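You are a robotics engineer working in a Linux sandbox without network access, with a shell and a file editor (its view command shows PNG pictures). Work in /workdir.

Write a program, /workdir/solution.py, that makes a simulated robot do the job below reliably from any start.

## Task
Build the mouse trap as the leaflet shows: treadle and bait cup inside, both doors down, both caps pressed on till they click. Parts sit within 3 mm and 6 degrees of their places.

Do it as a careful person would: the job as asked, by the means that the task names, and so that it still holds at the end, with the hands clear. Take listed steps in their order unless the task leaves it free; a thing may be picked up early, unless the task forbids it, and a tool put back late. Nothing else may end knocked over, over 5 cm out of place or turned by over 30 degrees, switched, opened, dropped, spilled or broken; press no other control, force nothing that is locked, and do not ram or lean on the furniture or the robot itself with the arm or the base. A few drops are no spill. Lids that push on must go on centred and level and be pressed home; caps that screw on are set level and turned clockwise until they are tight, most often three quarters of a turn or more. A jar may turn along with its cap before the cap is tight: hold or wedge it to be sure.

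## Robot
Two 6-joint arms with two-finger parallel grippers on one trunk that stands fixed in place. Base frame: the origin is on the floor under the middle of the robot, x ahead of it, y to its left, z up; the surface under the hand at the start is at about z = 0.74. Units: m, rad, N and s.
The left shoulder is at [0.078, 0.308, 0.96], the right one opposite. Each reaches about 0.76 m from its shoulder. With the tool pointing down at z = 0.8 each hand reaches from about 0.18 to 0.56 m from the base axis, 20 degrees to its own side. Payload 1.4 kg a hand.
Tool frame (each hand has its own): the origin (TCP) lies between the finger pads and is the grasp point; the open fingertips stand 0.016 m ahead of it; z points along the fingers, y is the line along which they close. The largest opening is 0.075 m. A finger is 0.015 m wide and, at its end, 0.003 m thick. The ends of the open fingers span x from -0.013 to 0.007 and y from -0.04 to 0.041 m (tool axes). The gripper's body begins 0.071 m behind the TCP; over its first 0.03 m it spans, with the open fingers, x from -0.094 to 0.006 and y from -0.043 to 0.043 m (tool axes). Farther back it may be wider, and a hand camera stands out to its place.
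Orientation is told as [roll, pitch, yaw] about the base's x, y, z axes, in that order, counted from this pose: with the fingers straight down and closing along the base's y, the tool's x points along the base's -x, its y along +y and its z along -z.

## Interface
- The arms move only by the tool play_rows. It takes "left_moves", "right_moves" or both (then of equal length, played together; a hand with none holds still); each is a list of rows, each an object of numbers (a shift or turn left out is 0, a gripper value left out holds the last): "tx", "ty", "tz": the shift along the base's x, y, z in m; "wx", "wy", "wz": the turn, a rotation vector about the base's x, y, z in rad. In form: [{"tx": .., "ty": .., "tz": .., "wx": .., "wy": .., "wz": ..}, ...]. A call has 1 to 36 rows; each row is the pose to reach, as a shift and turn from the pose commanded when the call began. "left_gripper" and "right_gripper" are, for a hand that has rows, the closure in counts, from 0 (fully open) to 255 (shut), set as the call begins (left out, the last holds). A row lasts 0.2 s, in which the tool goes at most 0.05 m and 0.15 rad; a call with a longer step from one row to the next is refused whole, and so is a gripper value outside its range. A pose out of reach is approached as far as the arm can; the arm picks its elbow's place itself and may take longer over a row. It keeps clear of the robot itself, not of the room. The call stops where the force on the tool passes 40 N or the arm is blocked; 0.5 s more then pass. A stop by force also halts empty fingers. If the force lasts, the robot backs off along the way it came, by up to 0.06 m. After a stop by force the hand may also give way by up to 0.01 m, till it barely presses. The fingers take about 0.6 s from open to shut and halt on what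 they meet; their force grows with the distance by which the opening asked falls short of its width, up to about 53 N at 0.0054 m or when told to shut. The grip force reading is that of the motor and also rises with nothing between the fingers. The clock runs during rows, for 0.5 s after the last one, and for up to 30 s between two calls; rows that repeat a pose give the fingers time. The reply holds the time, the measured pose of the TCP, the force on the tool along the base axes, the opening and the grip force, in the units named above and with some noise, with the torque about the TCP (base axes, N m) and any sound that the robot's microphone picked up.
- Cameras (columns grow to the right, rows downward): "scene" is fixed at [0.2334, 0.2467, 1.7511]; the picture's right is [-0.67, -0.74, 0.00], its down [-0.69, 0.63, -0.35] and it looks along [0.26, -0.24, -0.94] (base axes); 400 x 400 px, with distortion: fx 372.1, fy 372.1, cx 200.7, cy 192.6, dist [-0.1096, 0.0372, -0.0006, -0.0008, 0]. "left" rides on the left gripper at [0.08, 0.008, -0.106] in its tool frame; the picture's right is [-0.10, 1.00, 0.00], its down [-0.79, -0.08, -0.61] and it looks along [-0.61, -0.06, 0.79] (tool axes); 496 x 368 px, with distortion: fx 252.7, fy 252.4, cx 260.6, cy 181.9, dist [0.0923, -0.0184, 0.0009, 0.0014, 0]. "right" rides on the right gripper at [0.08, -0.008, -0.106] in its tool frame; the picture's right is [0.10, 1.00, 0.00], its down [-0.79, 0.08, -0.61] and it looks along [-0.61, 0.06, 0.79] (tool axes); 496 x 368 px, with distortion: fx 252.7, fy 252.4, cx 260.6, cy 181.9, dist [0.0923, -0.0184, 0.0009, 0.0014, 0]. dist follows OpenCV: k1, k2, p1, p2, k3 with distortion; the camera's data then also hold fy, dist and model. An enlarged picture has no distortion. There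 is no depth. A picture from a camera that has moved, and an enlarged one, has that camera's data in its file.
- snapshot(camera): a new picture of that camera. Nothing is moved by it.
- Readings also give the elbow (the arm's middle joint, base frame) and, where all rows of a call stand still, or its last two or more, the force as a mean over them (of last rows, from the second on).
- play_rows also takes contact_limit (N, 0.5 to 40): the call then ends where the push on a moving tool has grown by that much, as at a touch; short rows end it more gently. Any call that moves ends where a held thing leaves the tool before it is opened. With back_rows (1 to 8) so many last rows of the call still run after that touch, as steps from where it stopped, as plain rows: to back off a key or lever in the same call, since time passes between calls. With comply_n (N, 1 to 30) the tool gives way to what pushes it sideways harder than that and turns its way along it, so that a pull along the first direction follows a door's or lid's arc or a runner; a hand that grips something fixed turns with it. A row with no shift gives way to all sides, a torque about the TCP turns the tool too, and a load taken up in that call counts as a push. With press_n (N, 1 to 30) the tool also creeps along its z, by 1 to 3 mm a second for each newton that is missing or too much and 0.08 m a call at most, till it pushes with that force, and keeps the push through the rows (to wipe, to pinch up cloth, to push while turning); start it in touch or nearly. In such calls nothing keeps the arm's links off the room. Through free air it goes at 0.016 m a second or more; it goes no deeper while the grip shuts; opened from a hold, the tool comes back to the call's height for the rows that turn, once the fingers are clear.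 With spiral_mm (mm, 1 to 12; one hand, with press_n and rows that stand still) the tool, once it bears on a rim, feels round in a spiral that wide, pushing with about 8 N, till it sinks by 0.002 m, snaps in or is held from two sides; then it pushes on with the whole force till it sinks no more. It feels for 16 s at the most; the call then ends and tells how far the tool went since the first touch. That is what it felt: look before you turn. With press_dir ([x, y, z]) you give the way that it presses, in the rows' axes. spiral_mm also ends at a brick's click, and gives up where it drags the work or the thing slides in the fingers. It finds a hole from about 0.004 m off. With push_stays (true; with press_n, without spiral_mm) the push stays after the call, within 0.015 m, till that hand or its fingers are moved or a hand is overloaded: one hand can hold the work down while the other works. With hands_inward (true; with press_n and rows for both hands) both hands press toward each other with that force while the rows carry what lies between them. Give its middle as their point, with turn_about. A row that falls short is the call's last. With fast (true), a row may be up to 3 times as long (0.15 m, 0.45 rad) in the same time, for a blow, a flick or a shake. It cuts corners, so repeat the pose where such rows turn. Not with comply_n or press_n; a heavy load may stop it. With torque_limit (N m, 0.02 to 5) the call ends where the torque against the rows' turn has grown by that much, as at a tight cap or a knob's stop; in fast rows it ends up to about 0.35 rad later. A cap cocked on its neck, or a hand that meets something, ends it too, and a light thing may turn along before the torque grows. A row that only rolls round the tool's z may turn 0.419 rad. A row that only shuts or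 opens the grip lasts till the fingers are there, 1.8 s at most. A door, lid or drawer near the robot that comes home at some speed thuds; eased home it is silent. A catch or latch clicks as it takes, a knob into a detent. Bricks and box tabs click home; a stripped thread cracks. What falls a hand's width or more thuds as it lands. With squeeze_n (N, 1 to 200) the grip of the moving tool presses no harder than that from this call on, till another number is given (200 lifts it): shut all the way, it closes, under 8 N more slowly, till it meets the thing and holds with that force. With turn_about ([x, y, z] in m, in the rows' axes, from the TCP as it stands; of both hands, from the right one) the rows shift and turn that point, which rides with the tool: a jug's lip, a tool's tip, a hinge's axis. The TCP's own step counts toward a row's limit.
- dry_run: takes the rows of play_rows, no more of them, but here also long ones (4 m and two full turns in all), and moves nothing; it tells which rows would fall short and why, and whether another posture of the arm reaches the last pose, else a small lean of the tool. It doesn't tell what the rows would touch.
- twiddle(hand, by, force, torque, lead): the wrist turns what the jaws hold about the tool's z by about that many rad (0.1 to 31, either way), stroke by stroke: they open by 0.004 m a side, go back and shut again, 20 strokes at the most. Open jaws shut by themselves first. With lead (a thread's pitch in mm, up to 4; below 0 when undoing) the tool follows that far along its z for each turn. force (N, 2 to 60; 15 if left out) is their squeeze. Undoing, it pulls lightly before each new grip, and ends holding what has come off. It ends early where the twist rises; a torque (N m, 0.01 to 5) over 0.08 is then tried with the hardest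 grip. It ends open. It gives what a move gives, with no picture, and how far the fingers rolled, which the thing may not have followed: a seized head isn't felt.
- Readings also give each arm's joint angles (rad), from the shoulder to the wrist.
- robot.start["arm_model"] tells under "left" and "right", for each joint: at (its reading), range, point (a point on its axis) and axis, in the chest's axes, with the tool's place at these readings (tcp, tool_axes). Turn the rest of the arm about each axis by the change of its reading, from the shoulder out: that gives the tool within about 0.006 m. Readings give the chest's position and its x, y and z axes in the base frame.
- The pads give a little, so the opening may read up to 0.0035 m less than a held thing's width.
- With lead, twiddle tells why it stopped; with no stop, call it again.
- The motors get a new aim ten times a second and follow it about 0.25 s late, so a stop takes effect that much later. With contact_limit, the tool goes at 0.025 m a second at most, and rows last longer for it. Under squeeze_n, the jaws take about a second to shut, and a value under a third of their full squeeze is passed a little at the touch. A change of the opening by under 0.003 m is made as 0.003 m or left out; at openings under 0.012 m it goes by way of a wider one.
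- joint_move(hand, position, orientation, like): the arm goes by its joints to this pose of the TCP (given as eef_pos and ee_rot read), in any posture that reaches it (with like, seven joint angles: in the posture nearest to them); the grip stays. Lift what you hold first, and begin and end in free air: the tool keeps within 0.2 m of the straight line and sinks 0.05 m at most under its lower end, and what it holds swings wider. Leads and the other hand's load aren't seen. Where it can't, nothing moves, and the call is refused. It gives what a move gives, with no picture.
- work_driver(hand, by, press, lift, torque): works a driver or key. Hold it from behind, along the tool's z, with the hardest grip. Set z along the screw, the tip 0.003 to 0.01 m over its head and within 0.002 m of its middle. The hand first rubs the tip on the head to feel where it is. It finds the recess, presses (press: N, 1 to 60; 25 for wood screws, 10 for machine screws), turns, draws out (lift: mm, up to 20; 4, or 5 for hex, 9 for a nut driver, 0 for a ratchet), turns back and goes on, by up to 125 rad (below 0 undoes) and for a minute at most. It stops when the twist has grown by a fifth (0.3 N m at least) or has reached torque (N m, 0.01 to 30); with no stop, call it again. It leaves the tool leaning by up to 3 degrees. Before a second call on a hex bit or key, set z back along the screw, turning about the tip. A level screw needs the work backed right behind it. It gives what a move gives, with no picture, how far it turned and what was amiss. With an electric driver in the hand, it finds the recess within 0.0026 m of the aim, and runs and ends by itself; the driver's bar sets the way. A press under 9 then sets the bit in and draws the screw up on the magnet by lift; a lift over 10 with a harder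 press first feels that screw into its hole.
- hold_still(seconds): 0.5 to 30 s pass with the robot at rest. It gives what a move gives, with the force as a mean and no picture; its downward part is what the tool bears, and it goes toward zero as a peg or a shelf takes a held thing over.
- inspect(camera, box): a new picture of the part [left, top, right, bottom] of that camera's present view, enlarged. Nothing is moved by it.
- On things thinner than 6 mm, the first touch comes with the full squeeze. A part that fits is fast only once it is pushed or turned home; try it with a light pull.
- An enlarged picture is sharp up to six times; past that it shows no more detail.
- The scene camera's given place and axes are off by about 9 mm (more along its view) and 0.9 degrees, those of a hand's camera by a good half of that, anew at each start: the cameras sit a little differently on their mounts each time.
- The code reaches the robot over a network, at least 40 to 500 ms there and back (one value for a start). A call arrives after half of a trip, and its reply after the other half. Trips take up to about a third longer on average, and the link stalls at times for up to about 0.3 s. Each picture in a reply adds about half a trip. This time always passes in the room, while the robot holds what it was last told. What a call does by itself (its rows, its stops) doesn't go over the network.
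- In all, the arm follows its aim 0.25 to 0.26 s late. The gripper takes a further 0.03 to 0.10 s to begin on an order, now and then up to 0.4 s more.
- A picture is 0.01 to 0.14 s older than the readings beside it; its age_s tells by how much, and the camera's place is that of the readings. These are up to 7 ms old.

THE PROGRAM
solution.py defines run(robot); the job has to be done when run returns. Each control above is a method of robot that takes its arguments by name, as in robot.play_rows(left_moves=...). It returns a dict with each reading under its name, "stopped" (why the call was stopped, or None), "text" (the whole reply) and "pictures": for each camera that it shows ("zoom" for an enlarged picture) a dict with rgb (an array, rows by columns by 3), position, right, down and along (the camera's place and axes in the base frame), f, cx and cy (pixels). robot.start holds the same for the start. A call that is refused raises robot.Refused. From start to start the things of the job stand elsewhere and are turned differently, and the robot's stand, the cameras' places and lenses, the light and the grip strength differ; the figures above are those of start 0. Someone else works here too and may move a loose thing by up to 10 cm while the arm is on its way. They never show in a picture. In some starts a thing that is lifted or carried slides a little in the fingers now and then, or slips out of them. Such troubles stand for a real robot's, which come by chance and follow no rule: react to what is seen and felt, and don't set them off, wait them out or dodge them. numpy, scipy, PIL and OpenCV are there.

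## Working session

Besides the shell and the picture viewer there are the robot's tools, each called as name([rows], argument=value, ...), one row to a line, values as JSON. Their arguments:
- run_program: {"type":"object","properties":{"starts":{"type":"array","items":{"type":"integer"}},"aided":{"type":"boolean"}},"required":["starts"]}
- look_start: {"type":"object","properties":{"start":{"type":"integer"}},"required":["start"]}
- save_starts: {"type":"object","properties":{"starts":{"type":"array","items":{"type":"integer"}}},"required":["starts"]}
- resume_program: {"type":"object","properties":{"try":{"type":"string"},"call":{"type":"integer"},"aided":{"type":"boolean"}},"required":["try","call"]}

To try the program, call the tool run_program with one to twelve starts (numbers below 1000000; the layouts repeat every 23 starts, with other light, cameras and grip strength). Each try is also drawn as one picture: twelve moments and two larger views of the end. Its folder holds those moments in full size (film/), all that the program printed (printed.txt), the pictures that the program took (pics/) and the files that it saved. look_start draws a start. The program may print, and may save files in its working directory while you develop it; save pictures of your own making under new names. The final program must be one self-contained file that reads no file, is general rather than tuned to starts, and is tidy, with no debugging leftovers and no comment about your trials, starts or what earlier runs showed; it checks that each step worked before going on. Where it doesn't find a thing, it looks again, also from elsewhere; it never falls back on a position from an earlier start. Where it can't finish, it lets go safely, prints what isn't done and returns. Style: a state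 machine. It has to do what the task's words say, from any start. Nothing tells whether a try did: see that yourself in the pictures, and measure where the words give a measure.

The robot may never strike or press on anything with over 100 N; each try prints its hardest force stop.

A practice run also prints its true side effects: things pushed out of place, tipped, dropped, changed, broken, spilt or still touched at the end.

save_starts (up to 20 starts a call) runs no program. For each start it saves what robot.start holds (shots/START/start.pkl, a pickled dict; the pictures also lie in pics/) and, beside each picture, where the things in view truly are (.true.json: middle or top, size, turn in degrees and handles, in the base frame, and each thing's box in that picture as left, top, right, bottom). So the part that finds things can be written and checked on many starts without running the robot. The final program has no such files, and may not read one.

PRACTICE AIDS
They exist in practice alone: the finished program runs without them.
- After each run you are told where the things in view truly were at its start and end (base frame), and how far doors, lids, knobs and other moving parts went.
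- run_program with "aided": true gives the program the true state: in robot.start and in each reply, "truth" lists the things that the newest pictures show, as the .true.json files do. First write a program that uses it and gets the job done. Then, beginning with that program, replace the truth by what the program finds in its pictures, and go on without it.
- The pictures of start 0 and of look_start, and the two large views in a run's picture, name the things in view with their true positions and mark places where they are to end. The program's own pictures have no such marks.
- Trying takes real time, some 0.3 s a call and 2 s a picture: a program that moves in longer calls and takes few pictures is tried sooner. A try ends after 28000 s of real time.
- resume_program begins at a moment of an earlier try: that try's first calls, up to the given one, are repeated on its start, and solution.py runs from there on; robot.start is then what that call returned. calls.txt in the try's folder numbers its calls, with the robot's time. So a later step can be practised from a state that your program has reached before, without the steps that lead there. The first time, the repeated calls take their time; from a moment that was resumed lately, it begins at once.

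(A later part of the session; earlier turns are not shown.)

```bash
cd /workdir; cat src/h_plan.py
```

```text
# ---------------------------------------------------------------- planning

DETOUR, WIDEST = 2.5, OPEN - 7 * MM
DRAG_STEP, DRAG_CELLS, TABLE_FRICTION = 0.02, 20, 0.7
DOOR_LYING = laid(DOOR.shape, turn(1, 86.8 * DEG) @ shift(z=-0.05))


def way_up(hand, tool, rise, height, slant):
    """Joint angles from a tool pose up by height, or None.

    Above rise the hand backs off by that share of its lean, and it may be drawn in to stay in reach.
    """
    inward, way = unit((arm_base(hand.name) - tool[:3, 3]) * [1, 1, 0]), []
    back = -slant * tool[:3, 2] * [1, 1, 0] / max(-tool[2, 2], 0.6)
    for dz in np.r_[np.linspace(0, rise, int(rise / 0.025) + 2), np.linspace(rise, height, 5)[1:]]:
        pulls = np.arange(0, 0.1 if dz > rise else 0.001, 0.005)
        q = inverse(hand.name, np.array([shift(*(pull * inward + (dz - rise) * (dz > rise) * back + dz * Z)) @ tool
                                         for pull in pulls]))
        if not hand.allows(q).any():
            return None
        way.append(q[np.argmax(hand.allows(q))])
    return way


def rise_at(kind, seat=None):
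    """How far a thing has to go straight up to be well clear of where it stands."""
    return seat.gate + 0.02 if seat else 0.04 if kind is DOOR else 0.025


def toppled(shape, T):
    """The attitude in which a thing comes to rest that is let go on the table at pose T."""
    spokes, nudges = shape.skin.mean(0) - shape.hull, turn(2, np.arange(0, 360, 5) * DEG)
    nudges = np.r_[[np.eye(4)], nudges @ turn(0, 2 * DEG) @ nudges.transpose(0, 2, 1)]
    while k := np.argmin(((nudges @ T)[:, 2, :3] @ spokes.T).max(1)):
        T = nudges[k] @ T
    return laid(shape, pose(T[:3, :3]))


def let_go(pick):
    """The attitude nearest to upright in which this hold can put a fallen thing on the table, after its cost.

    If it cannot turn the thing, that is the attitude in which it was taken. The last item is how the thing then rests.
    """
    G, shape = pick.grip.G, pick.thing.shape
    axis = G[:3, 1] * np.sign(G[:3, 1] @ np.cross(Z, G[:3, 2]))
    for degrees, above in product((0, 12, 24, 33, 50, 65, 90, 105), (0, 3 * MM)):
        attitude = shift(z=above) @ laid(shape, exp6(np.r_[0, 0, 0, degrees * DEG * axis]))
        if (attitude @ G)[2, 2] < -0.3 and clears_table(gripper_shape(pick.grip.width + 20 * MM), attitude @ G):
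            break
    else:
        degrees, attitude = 130, laid(shape, pose(pick.T[:3, :3]))
    rest = toppled(shape, attitude)
    return (degrees / 8, attitude, None) if rest[2, 2] > 0.95 else (degrees / 16 + 4 * DETOUR, attitude, rest)


def pivoting(grip, degrees):
    """How a door that is held askew by its top is swung in the fingers: its poses before and after, and the new grip."""
    sign, hinge = np.sign(grip.G[0, 2]), shift(*apply(grip.G @ PAD, 4 * MM * Z))
    start, end = (laid(DOOR.shape, shift(-sign * swing / 2 * MM) @ turn(1, -sign * (8 + swing) * DEG)) for swing in (0, degrees))
    return start, end, Grip(hinge @ turn(1, sign * degrees * DEG) @ inv(hinge) @ grip.G, grip.width)


def pivots(grip):
    return grip.G[2, 3] > 0.088 and abs(grip.G[1, 1]) > 0.95 and -0.85 < grip.G[2, 2] < -0.42


class Hold:
    """A hand holding a thing at pose T by a grip.

    opening is that of the fingers before or after. way leads up from there, straight for the first rise, and
    blockers are in it. Fingers that are hooked under the thing first have to go back to the tool pose clear.
    Where a door is swung in the fingers, swung is the hold that this leads to and onward the one in its seat.
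    Where the thing is dragged here, track lists the shifts on its way.
    """

    def __init__(self, hand, thing, grip, T, seat, opening, rise, way, blockers, clear):
        self.hand, self.thing, self.grip, self.T, self.seat, self.clear = hand, thing, grip, T, seat, clear
        self.opening, self.rise, self.way, self.upper, self.blockers = opening, rise, way, way[-4:], blockers
        self.cost = grip.cost + DETOUR * len(blockers)
        self.local = self.swung = self.onward = self.track = None


class Planner:
    """Chooses the next thing to move, as a pair of holds: where it is taken and where it is put."""

    def __init__(self, world, hands):
        self.world, self.hands = world, hands
        self.failed, self.board_moves = [], 0

    def strains(self, hand, kind, poses, grip, seat=None):
        """The strain of holding a thing at each pose, in each of its like turns."""
        tools = poses[..., None, :, :] @ kind.turns @ grip.G
        return np.maximum(hand.strain(tools), hand.strain(shift(z=rise_at(kind, seat)) @ tools))

    def hidden(self, hold):
        """The share of the held thing that the hand's camera does not see, just above its place."""
        thing, T = hold.thing, shift(z=hold.seat.gate - 0.004 if hold.seat else 0.004) @ hold.T
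        points = apply(T, thing.shape.points[::len(thing.shape.points) // 20 + 1])
        camera, lens = T @ hold.grip.G @ hold.hand.mount(), hold.hand.lens
        eye, hidden = camera[:3, 3], ~lens.shows(lens.pixels(apply(inv(camera), points)), 10)
        for other in self.world.things:
            if other is not thing and other.kind is not RACK and np.linalg.norm(other.T[:2, 3] - T[:2, 3]) < 0.2:
                hidden |= other.shape.hides(apply(inv(other.T), eye), apply(inv(other.T), points))
        return hidden.mean()

    def failures(self, hold):
        """How often a hold like this one has been tried in vain."""
        gaps = [gap(one.T @ one.grip.G, hold.T @ hold.grip.G) for one in self.failed if one.hand is hold.hand]
        return sum(distance < 0.02 and angle < 0.15 for distance, angle in gaps)

    def hold_at(self, hand, thing, grip, T, seat):
        """The hold on the thing at just this pose; None if it is out of reach or something fixed is in the way."""
        world, kind, tool, rise = self.world, thing.kind, T @ grip.G, rise_at(thing.kind, seat)
        if seat and not hand.sees_foot(grip):
            return None
        least, clear = snug(thing.shape, grip, tuple(T[2, :3].round(2))), None
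        if least > WIDEST and T[2, 2] > 0.9 and grip not in kind.grips:
            least, clear, rise = snug(thing.shape, grip, tuple(-grip.G[:3, 2])), shift(z=-0.03), rise + 0.03
        if least > WIDEST:
            return None
        if not seat and not kind.stands(T) and lowest(thing.shape, T) > TABLE_Z + 0.008:
            rise += 0.06 if kind in (DOOR, TUNNEL) else 0.02
        opening = np.clip(least + (19 if kind.stands(T) else 10) * MM, 13 * MM, OPEN) if grip.width else 0
        gripper, movable = gripper_shape(opening), set(world.of(*PARTS)) - set(world.of(DOOR))
        bodies = [(gripper, np.eye(4))] + [(gripper, clear)] * (clear is not None)
        height = max(rise + 0.01, SAFE_Z - min(lowest(gripper, tool), lowest(thing.shape, T)))
        swung_to, margin = tool @ inv(grip.after.G), 0 if kind.stands(T) else -MM
        found, other = [], next(name for name in SIDE if name != hand.name)
        for slant in (0.7, 0, 1.3):
            way = way_up(hand, tool, rise, height, slant)
            if way is None or not arms_apart(hand.name, np.array(way), other, world.parking(other)):
                continue
            hit = {one for q in way for one in world.in_way(hand.name, q, bodies, [thing], margin)}
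            hit |= {one for one in world.things if grip.after is not grip and one is not thing
                    and not apart(thing.shape, swung_to, one.shape, one.T, 2 * MM)}
            if hit <= movable:
                blockers = [one for one in world.things if one in hit]
                found.append(Hold(hand, thing, grip, T, seat, opening, rise, way, blockers, clear))
                found[-1].local = inv(world.board.T) @ T
                if not hit:
                    break
        return min(found, key=lambda hold: hold.cost, default=None)

    def hold(self, hand, thing, grip, T, seat=None):
        """The best hold with this hand and grip on the thing at pose T or a like one, or None."""
        strains, best = self.strains(hand, thing.kind, T, grip, seat), None
        for k in np.argsort(strains)[:12]:
            if strains[k] + grip.cost >= (best.cost - 0.1 if best else np.inf):
                break
            hold = self.hold_at(hand, thing, grip, T @ thing.kind.turns[k], seat)
            if hold:
                hold.cost += strains[k] + 3 * self.hidden(hold) + 1.5 * self.failures(hold)
                best = hold if not best or hold.cost < best.cost else best
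        return best

    def holds(self, thing, T, seat=None, slack=2.2, more=()):
        """The holds on the thing at pose T, by its own grips or more, that are within slack of the best, best first."""
        tries = [(self.strains(hand, thing.kind, T, grip, seat).min() + grip.cost, hand, grip)
                 for hand in self.hands for grip in dict.fromkeys([*thing.kind.grips, *more])
                 if not seat or grip.after is grip]
        found, best = [], np.inf
        for least, hand, grip in sorted(tries, key=lambda one: one[0]):
            if least >= best + slack:
                break
            hold = self.hold(hand, thing, grip, T, seat)
            if hold:
                found, best = found + [hold], min(best, hold.cost)
        return sorted(found, key=lambda hold: hold.cost)

    def viewpoints(self, hand, points, count, other):
        """Postures in which the hand's camera sees the points above the fingers, near by and unlike each other."""
        q = np.random.default_rng(0).uniform((-0.8, -0.6, 0.9, -0.3, 1.0, -1.6), (1.5, 1.2, 2.6, 1.4, 2.15, 1.6), (40000, 6))
        tools = forward(hand.name, q)
        cameras = tools @ hand.mount()
        C = (points - cameras[:, None, :3, 3]) @ cameras[:, :3, :3]
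        uv = hand.lens.pixels(C)
        good = (hand.lens.shows(uv, 25).all(1) & (uv[..., 1].mean(1) < hand.lens.centre[1] - 25)
                & (tools[:, 2, 3] > SAFE_Z + 0.08) & (tools[:, 2, 2] < -0.6))
        q, distance, novelty = q[good], np.linalg.norm(C[good].mean(1), axis=1), np.full(good.sum(), 1.5)
        while count and np.isfinite(novelty).any():
            k = np.argmax(novelty - 3 * distance)
            novelty[k] = -np.inf
            if (not self.world.in_way(hand.name, q[k], BARE_HAND, margin=0.05)
                    and self.world.route(hand, hand.joints(), q[k], other) is not None):
                yield q[k]
                count, novelty = count - 1, np.minimum(novelty, np.linalg.norm((q - q[k]) * [1.5, 1, 1, 1, 1.5, 0.6], axis=1))

    def spots(self, yaws):
        """Poses on the floor under all of the table."""
        x, y, yaw = np.meshgrid(np.arange(0.2, 0.72, 0.025), np.arange(-0.6, 0.6, 0.025), yaws)
        poses = turn(2, yaw.ravel())
        poses[:, :2, 3] = np.c_[x.ravel(), y.ravel()]
        return poses[np.minimum(*self.world.table.inside(poses[:, :3, 3])) > 0.04]

    def set_down(self, picks, onward=(), reserved=(), attitude=None, rest=None):
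        """The best of the picks with a hold on a free spot from which one of the onward holds can follow.

        The thing is let go as it rests, or in the given attitude, from which it tips to rest: upright, if not given.
        """
        thing, best = picks[0].thing, (np.inf, None, None)
        kind, world, picks, onward = thing.kind, self.world, picks[:8], (onward or picks)[:8 if rest is None else 16]
        folds = kind.folds if attitude is None and kind is not DOOR else 1
        if rest is None:
            rest = DOOR_LYING if kind is DOOR else shift(z=kind.rest)
        spots = self.spots(np.arange(0, 360 / folds, 30) * DEG)
        room = world.room(kind.shape, spots @ rest, [one for one in world.things + list(reserved) if one is not thing])
        spots, room = spots[room > 0.025], room[room > 0.025]
        crowd = 12 * np.maximum(0.11 - room, 0) + 1.5 * np.linalg.norm(spots[:, :2, 3] - thing.T[:2, 3], axis=1)
        puts, rests = spots @ (rest if attitude is None else attitude), spots @ rest
        there, on = (np.array([hold.cost + self.strains(hold.hand, kind, poses, hold.grip.after).min(1)
                               + hold.grip.after.cost for hold in holds]) for holds, poses in ((picks, puts), (onward, rests)))
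        estimates = crowd + there.min(0) + on.min(0)
        for n in np.argsort(estimates)[:200]:
            if estimates[n] >= best[0] - 0.2:
                break
            pick, last = picks[np.argmin(there[:, n])], onward[np.argmin(on[:, n])]
            place = self.hold(pick.hand, thing, pick.grip.after, puts[n])
            again = place and not place.blockers and self.hold(last.hand, thing, last.grip.after, rests[n])
            if again:
                best = min(best, (crowd[n] + pick.cost + place.cost + again.cost + last.cost, pick, place),
                           key=lambda option: option[0])
        return best

    def pinchers(self, thing, rest):
        """Holds, whatever the reach, that could take a thing which lies in this attitude."""
        return [Hold(hand, thing, grip, rest, None, 0, 0, [], [], None) for grip in pinched(thing.kind, rest)
                for hand in self.hands if snug(thing.shape, grip, tuple(rest[2, :3].round(2))) < WIDEST]

    def stand_up(self, picks, onward=(), reserved=()):
        """Like set_down, for a fallen thing. If one grip cannot get it upright, it is laid ready for one that can."""
        options = [(np.inf, None, None)]
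        for (turning, attitude, rest), pick in sorted(zip(map(let_go, picks), picks), key=lambda one: one[0][0] + one[1].cost):
            if sum(bool(option[1]) for option in options) < 2:
                pinchers = [] if rest is None else self.pinchers(pick.thing, rest)
                for hold in pinchers:
                    hold.cost += let_go(hold)[0]
                cost, pick, place = self.set_down([pick], sorted(pinchers, key=lambda hold: hold.cost) or onward, reserved,
                                                  attitude, rest)
                options.append((cost + turning, pick, place))
        return min(options, key=lambda option: option[0])

    def pivot(self, pick, seat):
        """Like set_down, for a door that is swung in the fingers on its way to the seat."""
        hand, thing, world = pick.hand, pick.thing, self.world
        for degrees in 44, 30, 18:
            start, end, grip = pivoting(pick.grip, degrees)
            if onward := self.hold(hand, thing, grip, world.board.T @ seat.T, seat):
                break
        else:
            return np.inf, None, None
        spots = self.spots(np.arange(0, 360, 15) * DEG)
        room = world.room(thing.shape, spots @ end, [one for one in world.things if one is not thing])
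        costs = (hand.strain(spots @ start @ pick.grip.G) + hand.strain(spots @ end @ grip.G) + 12 * np.maximum(0.11 - room, 0)
                 + 1.5 * np.linalg.norm(spots[:, :2, 3] - thing.T[:2, 3], axis=1) + np.where(room > 0.025, 0, np.inf))
        for n in np.argsort(costs)[:150]:
            swung = np.isfinite(costs[n]) and self.hold_at(hand, thing, grip, spots[n] @ end, None)
            place = swung and not swung.blockers and self.hold_at(hand, thing, pick.grip, spots[n] @ start, None)
            if place and not place.blockers:
                place.swung, place.onward = swung, onward
                return pick.cost + costs[n] + onward.cost, pick, place
        return np.inf, None, None

    def door_detours(self, picks, seat):
        """Moves for a door that cannot go straight to the seat: it is swung in the fingers, or first laid down for that."""
        thing, onward = picks[0].thing, []
        swings = (self.pivot(pick, seat) for pick in picks if pivots(pick.grip))
        options = list(islice((option for option in swings if option[1]), 2))
        if options:
            return options
        for again in self.pinchers(thing, DOOR_LYING):
            if place := pivots(again.grip) and self.pivot(again, seat)[2]:
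                again.cost += place.onward.cost
                onward.append(again)
        picks = [pick for pick in picks if abs(pick.grip.G[1, 1]) > 0.9 and (DOOR_LYING @ pick.grip.G)[2, 2] ** 2 > 0.4]
        if not picks or not onward:
            return []
        cost, pick, place = self.set_down(picks, sorted(onward, key=lambda hold: hold.cost))
        return [(cost + DETOUR, pick, place)]

    def tracks(self, pick):
        """Yields the cells of a grid to which this hold can drag its thing, the nearest first, each with the way there."""
        world, hand, thing, tool = self.world, pick.hand, pick.thing, pick.T @ pick.grip.G
        tip = fingertip(tool)
        lever = TABLE_FRICTION * (tip[2] - TABLE_Z)
        steps = [step for step in sorted(product((-1, 0, 1), repeat=2), key=np.linalg.norm)[1:] if thing.fallen()
                 or (np.abs(apply(inv(pick.T), tip + lever * np.r_[unit(step), 0])[:2]) < thing.shape.high[:2]).all()]
        bodies, other = [(gripper_shape(0), np.eye(4))], next(name for name in SIDE if name != hand.name)
        parked, ways, queue = world.parking(other), {(0, 0): []}, deque([(0, 0)])
        while queue:
            last = queue.popleft()
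            for cell in ((last[0] + dx, last[1] + dy) for dx, dy in steps):
                if cell not in ways and np.abs(cell).max() <= DRAG_CELLS:
                    moved = shift(*np.multiply(cell, DRAG_STEP))
                    ways[cell], q, T = ways[last] + [moved], inverse(hand.name, moved @ tool), moved @ pick.T
                    margin = min(2 * len(ways[cell]) - 3, 5) * MM
                    if (hand.allows(q) and np.min(world.table.inside(apply(T, thing.shape.hull))) > 2 * margin
                            and all(apart(thing.shape, T, one.shape, one.T, margin) for one in world.things if one is not thing)
                            and not world.in_way(hand.name, q, bodies, [thing], -MM) and arms_apart(hand.name, q, other, parked)):
                        queue.append(cell)
                        yield cell, ways[cell]

    def drag(self, thing):
        """Like set_down, for a thing that no grip can take: it is drawn along the table to where one can.

        A standing thing that cannot be hooked only gets a short pull, which brings it a little nearer.
        """
        kind, span = thing.kind, range(-DRAG_CELLS, DRAG_CELLS + 1)
        poses = np.array([shift(x * DRAG_STEP, y * DRAG_STEP) for x in span for y in span]) @ thing.T
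        takers = [(hand, grip) for hand in self.hands for grip in (pinched(kind, thing.T) if thing.fallen() else kind.grips)
                  if grip.cost < 1]
        ease = np.array([self.strains(hand, kind, poses, grip).min(1) + grip.cost for hand, grip in takers])
        roomy = self.world.room(kind.shape, poses, [one for one in self.world.things if one is not thing]) > 0.015

        @lru_cache(maxsize=None)
        def takeable(n):
            holds = (self.hold(takers[k][0], thing, takers[k][1], poses[n]) for k in np.argsort(ease[:, n])[:6] if ease[k, n] < 1.5)
            return roomy[n] and any(hold and not hold.blockers and hold.cost < 2 for hold in holds)

        tries = sorted(((hand.strain(thing.T @ grip.G) + grip.cost, hand, grip) for grip in touches(kind, thing.T)
                        for hand in self.hands), key=lambda one: one[0])
        picks = (self.hold_at(hand, thing, grip, thing.T, None) for cost, hand, grip in tries if np.isfinite(cost))
        for pick in islice((pick for pick in picks if pick and not pick.blockers and self.failures(pick) < 3), 120):
            for (x, y), track in self.tracks(pick):
                if len(track) > 1 and takeable(span.index(x) * len(span) + span.index(y)):
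                    track = track if thing.fallen() or pick.grip.cost < UNHOOKED else track[:2]
                    if place := self.hold_at(pick.hand, thing, pick.grip, track[-1] @ thing.T, None):
                        place.track = track
                        return 3 * DETOUR, pick, place
        return np.inf, None, None

    def cleared(self, pick, place, depth=2):
        """The move itself, or the one that first takes a loose thing out of its way."""
        for hold in (pick, place):
            if hold.blockers:
                space = Thing(Kind("hand", gripper_shape(hold.opening)), hold.T @ hold.grip.G)
                return self.aside(hold.blockers[0], [space], depth)
        return pick, place

    def aside(self, thing, reserved, depth=2):
        """A move that takes a part to a free spot, clear of the reserved things, or None."""
        picks = self.picks(thing) if depth else []
        if not picks:
            return None
        if thing.fallen():
            seat = next(seat for seat in self.world.open_seats() if seat.kind is thing.kind)
            _, pick, place = self.stand_up(picks, self.holds(thing, self.world.board.T @ seat.T, seat), reserved)
        else:
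            _, pick, place = self.set_down(picks, (), reserved)
        return pick and self.cleared(pick, place, depth - 1)

    def picks(self, thing):
        """The holds on a thing where it is. A door cannot be stood down to be taken anew, so all of its holds count."""
        return self.holds(thing, thing.T, None, np.inf if thing.kind is DOOR or thing.fallen() else 2.2,
                          pinched(thing.kind, thing.T) if thing.fallen() else ())

    def options(self, thing, picks, seat):
        """Moves that bring a part to the seat, or nearer to it, each as cost, pick and place."""
        kind, T = thing.kind, self.world.board.T @ seat.T
        if not picks:
            return []
        if thing.fallen() and kind is not DOOR:
            places = self.holds(thing, T, seat)
            return [self.stand_up(picks, places)] if places else []
        taken = [pick.grip for pick in picks if thing.fallen() and pick.grip.G[2, 2] < -0.85]
        places = self.holds(thing, T, seat, np.inf if kind is DOOR else 2.2, taken)
        options = [(pick.cost + place.cost, pick, place) for pick in picks for place in places
                   if pick.hand is place.hand and pick.grip.after is place.grip]
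        if kind is DOOR:
            return options or self.door_detours(picks, seat)
        if places and all(option[0] > DETOUR + 0.5 for option in options):
            cost, pick, place = self.set_down(picks, places)
            options.append((cost + DETOUR, pick, place))
        return options

    def part_move(self):
        """The next move for the present step of the leaflet, or None.

        Of two like parts, one that has fallen or lies on the board goes first, and neither is left without a way.
        """
        kind, table = self.world.open_seats()[0].kind, {}
        seats = [seat for seat in self.world.open_seats() if seat.kind is kind]
        for thing in self.world.of(kind):
            picks = self.picks(thing)
            moves = {seat: [option for option in self.options(thing, picks, seat) if option[1]] for seat in seats}
            if not any(moves.values()) and kind.tops and not thing.stand and (drag := self.drag(thing))[1]:
                moves = {seat: [drag] for seat in seats}
            table.update({(thing, seat): moves[seat] for seat in seats})
        options = []
        for (thing, seat), moves in table.items():
            later = [move[0] for (other, place), rest in table.items() if other is not thing and place is not seat for move in rest]
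            later = 0.9 * min(later + [20]) - 100 * self.world.on_board(thing) - 3 * thing.fallen()
            options += [(cost + later, pick, place) for cost, pick, place in moves]
        moves = (self.cleared(pick, place) for _, pick, place in sorted(options, key=lambda option: option[0])[:4])
        return next(filter(None, moves), None)

    def reroute(self, pick, seat):
        """Where a thing can go from the fingers as it now sits in them: into the seat, if given, or onto the table."""
        hand, thing, held = pick.hand, pick.thing, copy(pick)
        held.grip = Grip(inv(hand.hold), pick.grip.width)
        T = seat and self.world.board.T @ seat.T
        if seat and thing.kind is DOOR and pivots(held.grip) and (place := self.pivot(held, seat)[2]):
            return place
        place = seat and self.hold(hand, thing, held.grip, T, seat)
        if place and not place.blockers and (thing.kind is not TUNNEL or abs(held.grip.G[2, 1]) < 0.06):
            return place
        if thing.kind is DOOR:
            return self.hold(hand, thing, held.grip, pick.T) or self.set_down([held])[2]
        return self.stand_up([held], self.holds(thing, T, seat) if seat else [pick])[2]

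    def board_costs(self, poses):
        """An estimate of how awkward the rest of the work is with the board at each of these poses."""
        total = np.zeros(len(poses))
        for kind in GUIDE, TUNNEL, DOOR, HANDLE:
            things = self.world.of(kind)
            if not things:
                continue
            if kind is DOOR:
                picks = min(filter(None, map(self.picks, things)), key=len, default=[])
                ways = [(pick.cost, pick.hand, pick.grip) for pick in picks
                        if pick.grip.cost < 1.15 and pick.hand.sees_foot(pick.grip)]
            else:
                starts = np.array([thing.T for thing in things])
                ways = [(min(self.strains(hand, kind, starts, grip).min(1).mean() + grip.cost, DETOUR + 1), hand, grip)
                        for hand in self.hands for grip in kind.grips if grip.after is grip and grip.cost < 1.15]
            for seat in self.world.open_seats():
                if seat.kind is kind:
                    total += np.min([np.full(len(poses), 12.0)] + [
                        cost + 1.5 * (self.strains(hand, kind, poses @ seat.T, grip, seat).min(1) + grip.cost)
                        for cost, hand, grip in ways], axis=0)
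        return total

    def board_move(self, worth):
        """A move that brings the board to a place that is better by more than worth, or makes room there."""
        world, board = self.world, self.world.board
        now = self.board_costs(board.T[None])[0] - worth
        if now < 0 or self.board_moves > 2:
            return None
        spots = self.spots(yaw_of(board.T) + np.arange(-90, 91, 15) * DEG) @ shift(z=BOARD.rest)
        spots = spots[np.hypot(spots[:, 0, 3], spots[:, 1, 3]) < 0.58]
        spots = spots[world.room(board.shape, spots, world.of(FRAME, RACK, LEAFLET)) > 0.02]
        costs = (self.board_costs(spots) + 3 * np.linalg.norm(spots[:, :2, 3] - board.T[:2, 3], axis=1)
                 + np.array([abs(yaw_of(inv(board.T) @ T)) for T in spots]))
        spots, costs, loose = spots[costs < now], costs[costs < now], world.of(*PARTS)
        room = np.array([world.room(board.shape, spots, [thing]) for thing in loose])
        costs += np.where(room < 0.014, DETOUR, 15 * np.maximum(0.035 - room, 0)).sum(0)
        picks = self.holds(board, board.T, None, 1.2) if (costs < now).any() else []
        for n in np.argsort(costs)[:40 if picks else 0]:
            if costs[n] >= now:
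                break
            usable = [(pick.cost + self.strains(pick.hand, BOARD, spots[n], pick.grip)[0], pick)
                      for pick in picks]
            for cost, pick in sorted(usable, key=lambda option: option[0])[:3]:
                place = self.hold(pick.hand, board, pick.grip, spots[n])
                if place:
                    crowding = [thing for thing, distance in zip(loose, room[:, n]) if distance < 0.014]
                    move = self.aside(crowding[0], [Thing(BOARD, spots[n])]) if crowding else self.cleared(pick, place)
                    if move:
                        return move
        return None

    def early_move(self):
        """A move that takes a later part aside which lies on the board, or which the trap would keep the hands from."""
        world, trap = self.world, Thing(TRAP, self.world.board.T)
        later = [thing for thing in world.of(GUIDE, CUP, TUNNEL, HANDLE, CAP) if thing.kind is not world.open_seats()[0].kind]
        world.things.append(trap)
        awkward = [thing for thing in later
                   if world.on_board(thing) or thing.kind not in (GUIDE, CUP) and not self.picks(thing)]
        world.things.remove(trap)
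        return next(filter(None, (self.aside(thing, [trap]) for thing in awkward)), None)

    def room_move(self):
        """A move that takes a loose part away from the neighbourhood of one that is shut in."""
        world, kind = self.world, self.world.open_seats()[0].kind
        moves = (self.aside(other, [Thing(TRAP, flat(*thing.T[:2, 3], TABLE_Z, yaw)) for yaw in (0, 1, 2)])
                 for thing in world.of(kind) for other in world.near(thing.T) if other.kind not in (kind, DOOR))
        return next(filter(None, moves), None)

    def next_move(self):
        first = not self.world.built and not any(map(self.world.on_board, self.world.of(*PARTS))) and self.board_move(DETOUR)
        return first or self.early_move() or self.part_move() or self.board_move(0.5) or self.room_move()
```

```bash
cd /workdir; cat src/f_find.py; cat src/i_eyes.py
```

```text
# ---------------------------------------------------------------- finding things

GOOD_FIT = 0.45
FINE, COARSE = (5, 3.5, 2.5, 1.5, 1), (12, 10, 8, 6, 4, 2.5, 1.5, 1)
WOOD_SPREAD, WHITE = np.float32([0.06, 0.065, 0.28]), np.float32([-0.24, 0.27, 0.75])


def commonest_brown(colours):
    colours = colours[::len(colours) // 4000 + 1]
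    trials = colours[::len(colours) // 80 + 1]
    alike = np.linalg.norm((trials[:, None] - colours) / WOOD_SPREAD, axis=2) < 1.2
    best = np.argmax(alike.sum(1) * np.clip(trials[:, 0] / 0.15, 0.05, 1))
    return np.median(colours[np.linalg.norm((colours - trials[best]) / WOOD_SPREAD, axis=1) < 2], axis=0)


class Table:
    """The rectangle round all of the table top that was seen. Its own x points away from the robot."""

    def __init__(self):
        self.start_anew()

    def start_anew(self):
        self.cells = np.zeros((0, 2), np.float32)

    def take_in(self, view, camera):
        x, y = np.mgrid[0:1.2:0.005, -1:1:0.005]
        points = apply(inv(camera), np.dstack([x, y, np.full(x.shape, TABLE_Z)]))
        uv = view.pixels(points)
        colours, seen = sample(view.tints(1.0), uv), view.shows(uv) & (points[..., 2] > 0)
        wood = commonest_brown(colours[seen & (x > 0.25) & (np.hypot(x, y) < 0.8)])
        top = np.uint8(seen & (np.linalg.norm((colours - wood) / WOOD_SPREAD, axis=2) < 2.8))
        top = cv2.morphologyEx(top, cv2.MORPH_OPEN, np.ones((7, 7)))
        _, labels, stats, _ = cv2.connectedComponentsWithStats(cv2.dilate(top, np.ones((9, 9))))
        self.include(np.dstack([x, y])[(labels == 1 + np.argmax(stats[1:, 4])) & (top > 0)])

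    def include(self, cells):
        self.cells = cv2.convexHull(np.float32(np.vstack([self.cells, cells])))[:, 0]
        yaws = np.arange(-90, 90) * DEG
        spans = np.ptp(self.cells @ [np.cos(yaws), np.sin(yaws)], axis=0)
        self.T = turn(2, yaws[np.argmin(spans * np.roll(spans, 90) + 0.01 * spans)])
        self.low, self.high = (self.cells @ self.T[:2, :2]).min(0), (self.cells @ self.T[:2, :2]).max(0)

    def inside(self, points):
        """How far points lie within the front edge, and within the other three, where walls stand."""
        u, v = np.moveaxis(points[..., :2] @ self.T[:2, :2], -1, 0)
        return u - self.low[0], np.minimum(self.high[0] - u, np.minimum(v - self.low[1], self.high[1] - v))


def on_table(T, mm, degrees, slack=1.5):
    """Prior for a thing at world pose T that may be elsewhere on the table, but hardly above it or tilted."""
    upright = carried(pose(T[:3, :3]))
    return upright.T @ belief((mm, mm, slack), (0.4 * slack, 0.4 * slack, degrees)) @ upright


def loose(kind, T, mm, degrees):
    """Prior for a loose part that was last seen at world pose T."""
    spin = 0.5 if kind.round else degrees
    return on_table(T, mm, spin) if kind.stands(T) else belief(0.6 * mm, (degrees, degrees, spin))


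class Sight:
    """A view of the table from a camera whose pose is known, to be searched for things.

    The known things are left out of the search. The bases are searched, but not taken for the table.
    """

    def __init__(self, view, camera, table, known=(), bases=()):
        self.view, self.camera, self.back, self.table = view, camera, inv(camera), table
        self.covered, self.screens, self.maps = view.blind.copy(), [], {}
        for thing in known:
            self.cover(thing.shape, thing.T)
        uv = np.dstack(np.meshgrid(*(np.arange(0, n, 4) for n in view.size)))
        ground = self.ground(uv, TABLE_Z)
        taken = sum((silhouette(view, base.shape.corners, self.back @ base.T) for base in bases), self.covered)
        top = (np.minimum(*table.inside(ground)) > 0) & (taken[::4, ::4] == 0)
        self.wood = commonest_brown(view.tints(1.0)[::4, ::4][top]) if top.sum() > 50 else None
        self.scale = view.f / np.median(apply(self.back, ground[top])[:, 2]) if top.any() else view.f
        over = [np.minimum(*table.inside(self.ground(uv, TABLE_Z + z))) > -0.02 for z in (0, 0.09)]
        self.over = cv2.resize(np.uint8(over[0] | over[1]), view.size.tolist(), interpolation=cv2.INTER_NEAREST)

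    def ground(self, uv, z):
        """Where the rays of these pixels come down to height z."""
        rays = self.view.rays(uv) @ self.camera[:3, :3].T
        return self.camera[:3, 3] + rays * (z - self.camera[2, 3]) / np.minimum(rays[..., 2:], -1e-3)

    def cover(self, shape, T):
        self.covered |= cv2.dilate(silhouette(self.view, shape.corners, self.back @ T), np.ones((3, 3)))
        self.screens.append((shape, self.back @ T, 0.5 * MM))

    def evidence(self, kind, gloss):
        """For each pixel: near 1 for the kind's colour, near -1 for the table's, 0 where something covers it."""
        if (kind, gloss) not in self.maps:
            colours = self.view.tints(round(2.5 * MM * self.scale) + 1 if kind is TUNNEL else 1.0) - self.wood
            off, shine = ((colour - kind.look.colour) / kind.look.spread for colour in (colours, WHITE))
            if gloss:
                off -= np.clip(cv2.transform(off, shine[None]) / (shine @ shine), 0, gloss)[..., None] * shine
            own, wood = (np.exp(-0.5 * cv2.transform(d * d, np.ones((1, 3)))) for d in (off, colours / WOOD_SPREAD))
            self.maps[kind, gloss] = (own - wood - 0.004) / (own + wood + 0.012) * (kind is LEAFLET or self.over)
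        return self.maps[kind, gloss] * (1 - self.covered)

    def shade(self, kind, T, evidence, reach):
        """Slides the kind's coloured patch over the evidence; returns its best score and the pose there."""
        C = apply(self.back @ T, np.vstack(kind.patch))
        uv = self.view.pixels(C)
        if C[:, 2].min() < 0.03 or np.ptp(uv, axis=0).max() > 2 * self.view.size[0]:
            return 0.0, T
        step = int(np.ptp(uv, axis=0).max() / 60) + 1
        low, size = uv.min(0).astype(int) - 3 * step, (np.ptp(uv, axis=0).astype(int) // step + 7) * step
        reach = (int(reach) // step + 1) * step
        mask, around = (cv2.resize(np.float32(image), None, fx=1 / step, fy=1 / step, interpolation=cv2.INTER_AREA)
                        for image in (silhouette(self.view, kind.patch, self.back @ T, low, size),
                                      window(evidence, low - reach, low + size + reach)))
        rim = cv2.dilate(mask, np.ones((7, 7))) - cv2.dilate(mask, np.ones((3, 3)))
        score = (cv2.matchTemplate(around, mask / (mask.sum() + 1), cv2.TM_CCORR)
                 - cv2.matchTemplate(np.maximum(around, 0), 0.7 * rim / (rim.sum() + 1), cv2.TM_CCORR))
        _, best, _, at = cv2.minMaxLoc(score)
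        return best, self.moved(T, apply(self.camera, C.mean(0)), step * np.array(at) - reach)

    def moved(self, T, point, offset):
        """Pose T slid over the table so that a point of it moves by offset in the picture."""
        return shift(*(self.ground(self.view.pixels(apply(self.back, point)) + offset, point[2]) - point)) @ T

    def spots(self, kind, evidence):
        """Patches of the kind's colour over the table, likeliest first: where they lie and their size in pixels."""
        corners, found = np.vstack(kind.patch), []
        _, _, stats, centres = cv2.connectedComponentsWithStats(cv2.dilate(np.uint8(evidence > 0.4), np.ones((3, 3))))
        for (x, y, w, h, area), centre in zip(stats[1:], centres[1:]):
            if area < 25:
                continue
            place = self.ground(centre, kind.rest + corners[:, 2].mean())
            full = np.sort(np.ptp(corners, axis=0))[1:].prod() * (self.view.f / apply(self.back, place)[2]) ** 2
            if min(self.table.inside(place)) > -0.04 and area > 0.08 * full:
                mass = np.maximum(evidence[y:y + h, x:x + w], 0).sum()
                found.append((min(mass / full, 1) / max(area / full / 3, 1), place, max(w, h)))
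        return [spot[1:] for spot in sorted(found, key=lambda spot: -spot[0])[:6]]

    def judge(self, kind, T, evidence):
        """Lays the kind's edges on the picture near pose T; returns how well edges and colour agree, and the pose."""
        view, shape = self.view, kind.shape
        offset, _ = slide(view, shape, self.back @ T, (3 * MM + 0.04 * shape.size) * self.scale + 2, self.screens, 1.5)
        T = self.moved(T, apply(T, shape.points.mean(0)), offset)
        match = fit([view], shape, self.back @ T, on_table(T, 5, 1 if kind.round else 6), self.screens, (4, 2.5, 1.5))
        T = self.camera @ match.T
        colour = self.shade(kind, T, evidence, 0)[0]
        return (match.quality * min(1, match.count / 12) + 0.5 * colour) * (colour > 0.1), T

    def guesses(self, kind, place, extent, evidence):
        """The poses in which the kind's patch covers a spot best."""
        yaws = [0] if kind.round else np.arange(0, 360 / kind.folds, 10) * DEG
        if kind is LEAFLET:
            yaws = yaw_of(self.table.T) + np.arange(-130, -40, 10) * DEG
        reach, middle = max(extent / 2, 0.3 * kind.shape.size * self.scale), np.vstack(kind.patch).mean(0)
        tried = [self.shade(kind, flat(*place[:2], kind.rest, yaw) @ shift(*-middle[:2]), evidence, reach)
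                 for yaw in yaws]
        scores = np.array([score for score, _ in tried])
        peaks = (scores >= np.maximum(np.roll(scores, 1), np.roll(scores, -1))) & (scores > max(0.08, scores.max() / 2))
        return [self.shade(kind, tried[k][1], evidence, reach / 3)[1] for k in np.argsort(-scores) if peaks[k]][:4]

    def bare(self, thing):
        """Whether the bare table shows where this thing should be."""
        kind = thing.kind
        if self.wood is None or not kind.stands(thing.T):
            return False
        evidence, T = self.evidence(kind, kind.look.gloss), thing.T
        return self.shade(kind, T, evidence, 0)[0] < -0.5 and self.shade(kind, T, evidence, 8 * MM * self.scale)[0] < 0

    def search(self, kind):
        """The pose of the likeliest thing of this kind that is not yet covered, or None."""
        best = 0.76, None
        for gloss in sorted({0, kind.look.gloss}) if self.wood is not None else ():
            evidence = self.evidence(kind, gloss)
            for place, extent in self.spots(kind, evidence):
                judged = [self.judge(kind, T, evidence) for T in self.guesses(kind, place, extent, evidence)]
                best = max([best] + judged, key=lambda one: one[0])
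                if best[0] > 1.0:
                    return best[1]
        return best[1]


def attitudes(kind):
    """Turns in which a fallen thing may lie: on each of the largest faces round it, or leaning in any way."""
    if kind.round:
        ups = turn(1, np.arange(0, 181, 15) * DEG)[:, :3, 2]
    else:
        hull = ConvexHull(kind.shape.hull)
        a, b, c = np.moveaxis(hull.points[hull.simplices], 1, 0)
        height, angle = np.linspace(-0.98, 0.98, 56), np.arange(56) * 2.4
        ups = []
        for up in [Z, *-hull.equations[np.argsort(-np.linalg.norm(np.cross(b - a, c - a), axis=1))[:20], :3],
                   *np.c_[np.cos(angle), np.sin(angle), np.tan(np.arcsin(height))] * np.sqrt(1 - height ** 2)[:, None]]:
            if all((kind.turns[:, :3, :3] @ up @ other).max() < 0.985 for other in ups):
                ups.append(up)
    step = np.clip(0.02 / kind.shape.size, 12 * DEG, 20 * DEG)
    return [turn(2, yaw) @ pose(Rotation.align_vectors([Z], [up])[0].as_matrix())
            for up in ups for yaw in np.arange(0, 2 * np.pi, step)]


class Hunt:
    """Searches several close sights at once for a part that may lie in any way, on the table or on the board."""

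    def __init__(self, kind, sights, things):
        self.kind, self.sights, self.middle = kind, sights, np.vstack(kind.patch).mean(0)
        self.evidence = [(sight.evidence(kind, 0) + sight.evidence(kind, kind.look.gloss)) / 2 for sight in sights]
        self.views = [sight.view.placed(sight.camera) for sight in sights]
        self.screens = [(thing.shape, thing.T, 0.5 * MM) for thing in things]
        self.scale = np.mean([sight.scale for sight in sights])

    def spots(self, near):
        """Points over the table round near at which two sights or more show the kind's colour, and none the table."""
        grid = np.mgrid[-0.16:0.16:0.004, -0.16:0.16:0.004, 0.004:0.11:0.004].T.reshape(-1, 80, 3) + [*near[:2], TABLE_Z]
        size, slack = np.linalg.norm(np.ptp(np.vstack(self.kind.patch), axis=0)), int(7 * MM * self.scale) + 1
        seen = np.array([sample(cv2.dilate(evidence, np.ones((slack, slack))), uv) * sight.view.shows(uv)
                         for sight, evidence in zip(self.sights, self.evidence)
                         for uv in [sight.view.pixels(apply(sight.back, grid))]])
        votes = np.sort(np.maximum(seen, 0), axis=0)[:-1].sum(0) * (seen.min(0) > -0.8)
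        votes *= np.minimum(*self.sights[0].table.inside(grid)) > -0.01
        votes, grid = votes.ravel(), grid.reshape(-1, 3)
        while (blurred := gaussian_filter(votes.reshape(-1, 80, 80), 0.2 * size / 0.004, mode="constant")).max() > 0.005:
            close = np.linalg.norm(grid - grid[np.argmax(blurred)], axis=1) < 0.7 * size
            spot = np.average(grid[close], axis=0, weights=votes[close] + 1e-9)
            votes[np.linalg.norm(grid - spot, axis=1) < 0.6 * size + 0.015] = 0
            yield spot

    def shaded(self, T, reach):
        """How well the kind's patch can cover its colour within reach of pose T, and the pose at which it does."""
        spot, A, b, total = apply(T, self.middle), 0.02 * np.eye(3), np.zeros(3), 0
        for sight, evidence in zip(self.sights, self.evidence):
            score, moved = sight.shade(self.kind, T, evidence, reach * self.scale)
            point = apply(moved, self.middle)
            ray = unit(point - sight.camera[:3, 3])
            across = max(score, 0) * (np.eye(3) - np.outer(ray, ray))
            A, b, total = A + across, b + across @ (point - spot), total + score
        T = shift(*np.linalg.solve(A, b)) @ T
        return total / len(self.sights), max(T, laid(self.kind.shape, T), key=lambda T: T[2, 3])

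    def promise(self, T):
        return np.mean([slide(view, self.kind.shape, T, 4 * MM * self.scale, self.screens, 3.0)[1] for view in self.views])

    def judged(self, T):
        """The merit of the fit that begins at pose T, its quality and its pose."""
        kind, shape = self.kind, self.kind.shape
        prior = belief(8, (15, 15, 0.5 if kind.round else 15))
        for widths in (16, 11, 8), (6, 4, 3):
            T = fit(self.views, shape, T, prior, self.screens, widths).T
        matches = [fit([view], shape, T, belief(1.2, 1), self.screens, FINE[1:]) for view in self.views]
        count, agree = np.sum([(match.count, match.count * match.quality) for match in matches], axis=0)
        colour = self.shaded(T, 0)[0]
        likely = colour > 0.1 and count > 30 and lowest(shape, T) > TABLE_Z - 4 * MM
        return likely * (agree - 0.35 * count) * (0.5 + colour), agree / max(count, 1), T

    def search(self, near, likely=()):
        """The pose of the part, or None. The likely poses are tried besides those that the colours suggest."""
        best = max([(0, 0, None)] + [self.judged(T) for T in likely], key=lambda one: one[0])
        needed = min(1500 * self.kind.shape.size, 100)
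        for spot in islice(self.spots(near), 5):
            tried = [self.shaded(shift(*spot) @ R @ shift(*-self.middle), 0.25 * self.kind.shape.size)
                     for R in attitudes(self.kind)]
            tried = sorted(tried, key=lambda one: -one[0])[:len(tried) if self.kind is DOOR else 300]
            tried = sorted(tried, key=lambda one: -one[0] - 2 * self.promise(one[1]))[:40]
            best = max([best] + [self.judged(T) for _, T in tried], key=lambda one: one[0])
            if best[0] > 1.5 * needed and best[1] > GOOD_FIT + 0.2:
                break
        return best[2] if best[0] > needed and best[1] > GOOD_FIT + 0.05 else None


def blind_arm(view, camera, name, q):
    """Marks where an arm stands in another camera's view."""
    gripper = silhouette(view, gripper_shape(OPEN).corners, inv(camera) @ forward(name, q))
    view.blind |= cv2.dilate(gripper, np.ones((15, 15)))
    for centre, radius in zip(apply(inv(camera), balls(name, q)), RADII[:ARM_BALLS]):
        if centre[2] > radius:
            size = radius * view.f * np.linalg.norm(centre) / centre[2] ** 2
            cv2.circle(view.blind, np.rint(view.pixels(centre)).astype(int).tolist(), int(size), 1, -1)


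# ---------------------------------------------------------------- looking

def best_of(matches):
    return max(matches, key=lambda match: match.quality * min(1, match.count / 12))


def track(views, shape, T, prior, screens, reach, widths=FINE):
    """The better of the fits from the expected pose and from the likeliest place within reach of it."""
    view = views[0]
    offset, _ = slide(view, shape, T, min(reach * view.f / max(apply(T, shape.middle)[2], 0.1), 150), screens,
                      2.0 if widths is FINE else 3.0)
    starts = [T] + [swung(view, shape, T, offset)] * bool(np.linalg.norm(offset) > 2)
    return best_of([fit(views, shape, start, prior, screens, widths, T) for start in starts])


def track_part(view, kind, T, prior, screens, reach):
    """Tracks a loose part, and makes sure that the fit is not one that only looks alike."""
    if kind is TUNNEL:
        return Weave(view, kind.shape, T, screens).fit(T, prior, screens)
    match = track([view], kind.shape, T, prior, screens, reach)
    if kind is TREADLE and (other := fit([view], kind.shape, match.T @ HALF_TURN, prior, screens)).quality > match.quality + 0.03:
        return other
    return match


class Eyes:
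    """Keeps the world and the calibration in step with what the cameras show."""

    def __init__(self, robot, world, hands, calibration):
        self.robot, self.world, self.hands, self.calibration = robot, world, hands, calibration

    def sharp_view(self, camera):
        """All that a camera shows, enlarged, and the plain picture of it."""
        whole = self.robot.snapshot(camera=camera)["pictures"][camera]
        size = np.tile(whole["rgb"].shape[1::-1], 2)
        boxes = [(size * [x, y, x + 6, y + 6] // 16).tolist() for y in (0, 5, 10) for x in (0, 5, 10)]
        return stitched(whole, [self.robot.inspect(camera=camera, box=box)["pictures"]["zoom"] for box in boxes]), whole

    def scene_view(self):
        (view, whole), camera = self.sharp_view("scene"), self.calibration.scene()
        self.world.table.take_in(View(whole), camera)
        view.blind |= silhouette(view, FRAME.shape.corners[:1], inv(camera))
        for hand in self.hands:
            blind_arm(view, camera, hand.name, hand.joints())
        return view, camera

    def hand_view(self, hand, sharp=False):
        view = self.sharp_view(hand.name)[0] if sharp else hand.picture()
        fingers = silhouette(view, gripper_shape(hand.width, False).corners, inv(hand.mount()))
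        view.blind |= cv2.dilate(fingers, np.ones((11, 11)))
        return view, hand.camera()

    def screens(self, hand, *skip):
        """All that may hide something from the hand's camera."""
        back = inv(hand.camera())
        if hand.load:
            hand.load.T = hand.tool() @ hand.hold
        return [(gripper_shape(hand.width, False), inv(hand.mount()), MM)] + [
            (thing.shape, back @ thing.T, 0.5 * MM) for thing in self.world.things[1:] if thing not in skip]

    def find_leaflet(self, view, camera):
        world = self.world
        T = Sight(view, camera, world.table).search(LEAFLET)
        if T is not None:
            world.things = [thing for thing in world.things if thing.kind is not LEAFLET]
            world.add(LEAFLET, T)

    def find_board(self, view, camera):
        """Finds the board, with all that is built on it, in a view of the scene camera; tells whether it is found."""
        world, calibration, board = self.world, self.calibration, self.world.board
        kind = Kind("board", board.shape if board else BOARD.shape, 1, BOARD.look, rest=BOARD_TOP)
        T = Sight(view, camera, world.table, world.of(LEAFLET)).search(kind)
        if T is None:
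            return False
        if board:
            T = min((T, T @ HALF_TURN), key=lambda T: gap(T, board.T)[1])
        if not board or gap(T, board.T)[0] > 8 * MM or gap(T, board.T)[1] > 4 * DEG:
            calibration.set_board(BOARD.levelled(T), 0.05)
            expected = calibration.expect(lambda: inv(calibration.scene()) @ calibration.board())
            calibration.absorb(expected, fit([view], kind.shape, expected[0], np.linalg.inv(expected[2])))
            world.board = board or world.add(BOARD, T)
            world.board.T = calibration.board()
        return True

    def settle_flip(self, hand):
        """Makes sure from near by which end of the bare board is which."""
        board = self.world.board
        view, T = hand.picture(apply(board.T, board.shape.hull), 20), inv(hand.camera()) @ board.T
        same, flipped = (fit([view], board.shape, T @ R, belief(2, 1), self.screens(hand, board)) for R in (np.eye(4), HALF_TURN))
        if flipped.quality > same.quality + 0.03:
            board.T = board.T @ HALF_TURN
            self.calibration.set_board(board.T, 3 * MM)

    def audit(self, view, camera, things):
        """Forgets those of the things in whose place the bare table shows."""
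        sight = Sight(view, camera, self.world.table, self.world.of(LEAFLET, BOARD))
        for thing in things:
            if sight.bare(thing):
                self.world.forget(thing)

    def take_stock(self, view, camera):
        """Searches a view for the parts that are missing."""
        world = self.world
        sight = Sight(view, camera, world.table, world.of(LEAFLET, BOARD, *PARTS) + world.ghosts)
        for kind in PARTS:
            while kind in world.missing() and (T := sight.search(kind)) is not None:
                sight.cover(kind.shape, world.add(kind, kind.levelled(T)).T)
            for rack in world.of(RACK) if kind is DOOR else ():
                sight.cover(rack.shape, rack.T)

    def close_sight(self, hand, kind):
        """A sharp sight for finding a fallen part, which may lie on the board, next to its like."""
        world = self.world
        self.measure_board(hand, [hand.picture()])
        twins = [Thing(kind, world.board.T @ T) for seat, T in world.built.items() if seat.kind is kind]
        return Sight(*self.hand_view(hand, True), world.table, world.of(LEAFLET, *PARTS) + twins, [world.board])

    def measure_fingers(self, hand):
        """Learns from the fingers in the picture how the camera sits on the hand; tells whether they are seen."""
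        shape = finger_outline(hand.width)
        view = hand.picture(apply(hand.tool(), shape.points), 30)
        expected = T, _, S = self.calibration.expect(lambda: inv(hand.mount()))
        starts = [shift(z=depth * MM) @ T for depth in (0, -6, 6, -12, 12, -18, 18)]
        starts = [glided(view, shape, start, slide(view, shape, start, 60)[0], Z) for start in starts]
        match = best_of([fit([view], shape, start, np.linalg.inv(S), (), (8, 5, 3, 2, 1.2, 1), T) for start in [T] + starts])
        if match.quality > 0.65:
            self.calibration.absorb(expected, match)
        return match.quality > 0.65

    def expect_board(self, hand):
        return self.calibration.expect(lambda: inv(hand.camera()) @ self.calibration.board(), hand.name)

    def measure_board(self, hand, views, reach=0.01, learn=True):
        """The board's pose as the hand sees it, or None. Without learn the arm may be bent by a push."""
        board, screens = self.world.board, self.screens(hand, self.world.board)
        expected = T, _, S = self.expect_board(hand)
        slack = carried(inv(T) @ inv(hand.mount()))
        slack = 0 if learn else slack @ np.linalg.inv(belief(3, 0.7)) @ slack.T
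        match = track(views, board.shape, T, np.linalg.inv(S + slack), screens, reach, FINE if reach < 0.02 else COARSE)
        if match.quality < GOOD_FIT or match.count < 30:
            return None
        seen = hand.camera() @ match.T
        if learn:
            surprise = log6(inv(T) @ match.T)
            if surprise @ np.linalg.solve(S, surprise) > 40:
                self.calibration.loosen_board(np.linalg.norm(surprise[:3]) + MM)
                expected = self.expect_board(hand)
                match = fit(views, board.shape, match.T, np.linalg.inv(expected[2]), screens, mean=T)
            self.calibration.absorb(expected, match)
            board.T = self.calibration.board()
            seen = hand.camera() @ match.T
        return seen

    def measure_loose(self, hand, thing, reach=6 * MM):
        """The pose of a loose thing as the hand sees it from near by, or None."""
        kind, view = thing.kind, hand.picture(apply(thing.T, thing.shape.hull), 25)
        if kind is BOARD:
            return self.measure_board(hand, [view])
        camera = hand.camera()
        match = track_part(view, kind, inv(camera) @ thing.T, loose(kind, thing.T, 4, 4), self.screens(hand, thing), reach)
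        if match.quality < GOOD_FIT:
            return None
        self.world.move(thing, (kind.levelled if kind.stands(thing.T) else kind.at_rest)(camera @ match.T))
        return camera @ match.T

    def find_again(self, hand, thing):
        """Looks for a part in and round the place where it was last seen; tells whether it is found."""
        world, kind = self.world, thing.kind
        if not kind.stands(thing.T):
            return self.measure_loose(hand, thing, 12 * MM) is not None
        view, camera = self.hand_view(hand)
        screens, back = self.screens(hand, thing, thing.stand), inv(camera)
        known = [one for one in world.of(LEAFLET, BOARD, *PARTS) if one is not thing]
        places = [thing.T, Sight(view, camera, world.table, known).search(kind)]
        matches = [track_part(view, kind, back @ T, loose(kind, kind.levelled(T), 5, 5), screens, 8 * MM)
                   for T in places if T is not None]
        matches[0].quality += 0.05
        match = best_of(matches)
        self.audit(view, camera, [one for one in world.near(thing.T) if one is not thing])
        if match.quality < GOOD_FIT:
            return False
        world.move(thing, kind.like(kind.levelled(camera @ match.T), thing.T))
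        return self.measure_loose(hand, thing) is not None or gap(thing.T, places[0])[0] > 0.02

    def measure_held(self, hand):
        """Measures how the thing sits in the fingers, and whether it has slid in them; returns the picture."""
        thing, mount = hand.load, hand.mount()
        view = hand.picture(apply(hand.tool() @ hand.hold, thing.shape.hull), 40)
        screens, (mean, prior) = self.screens(hand, thing), hand.held
        widths = FINE[2:] if thing.quality else FINE
        match = fit([view], thing.shape, inv(mount) @ hand.hold, prior, screens, widths, inv(mount) @ mean)
        if match.quality < max(GOOD_FIT + 0.1, (thing.quality or 0.72) - 0.06):
            wide = in_fingers(hand.hold, 6, 12)
            slips = [PAD @ exp6([x * MM, 0, z * MM, 0, angle * DEG, 0]) @ inv(PAD) @ hand.hold
                     for x, z in ((0, 0), (0, 4), (0, 8), (4, 2), (-4, 2)) for angle in (0, -7, 7, -16, 16, -28, 28)]
            other = max((fit([view], thing.shape, inv(mount) @ T, wide, screens, (8, 5, 3, 1.5, 1)) for T in slips),
                        key=lambda other: other.quality ** 2 * other.count)
            if other.quality > max(GOOD_FIT, match.quality + 0.1, match.quality * match.count / (other.count or 1)):
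                match = other
                hand.trust(mount @ match.T, 1.2, 1.5)
        if match.quality > 0.3:
            hand.hold = mount @ match.T
            if not thing.quality:
                hand.trust(hand.hold, 0.5, 0.4)
        thing.quality = match.quality
        return view

    def sees_seated(self, hand, seat, local):
        """Whether the hand's camera shows that a part sits in the seat, turned as in pose local."""
        board, kind, rest = self.world.board, seat.kind, self.world.assembly(seat)
        views = [hand.picture(apply(board.T @ local, kind.shape.hull), 40), hand.picture()]
        before, board.shape = board.shape, joined([(rest, np.eye(4)), (kind.shape, local)])
        seen, board.shape = self.measure_board(hand, views), before
        if seen is None:
            return False
        T, prior = inv(hand.camera()) @ seen, belief(1.5, (1, 1, 0.5 if kind.round else 2))
        match = track(views[:1], kind.shape, T @ local, prior, self.screens(hand, board) + [(rest, T, 0)], 5 * MM)
        return match.quality > GOOD_FIT and seat.takes(inv(T) @ match.T)
```

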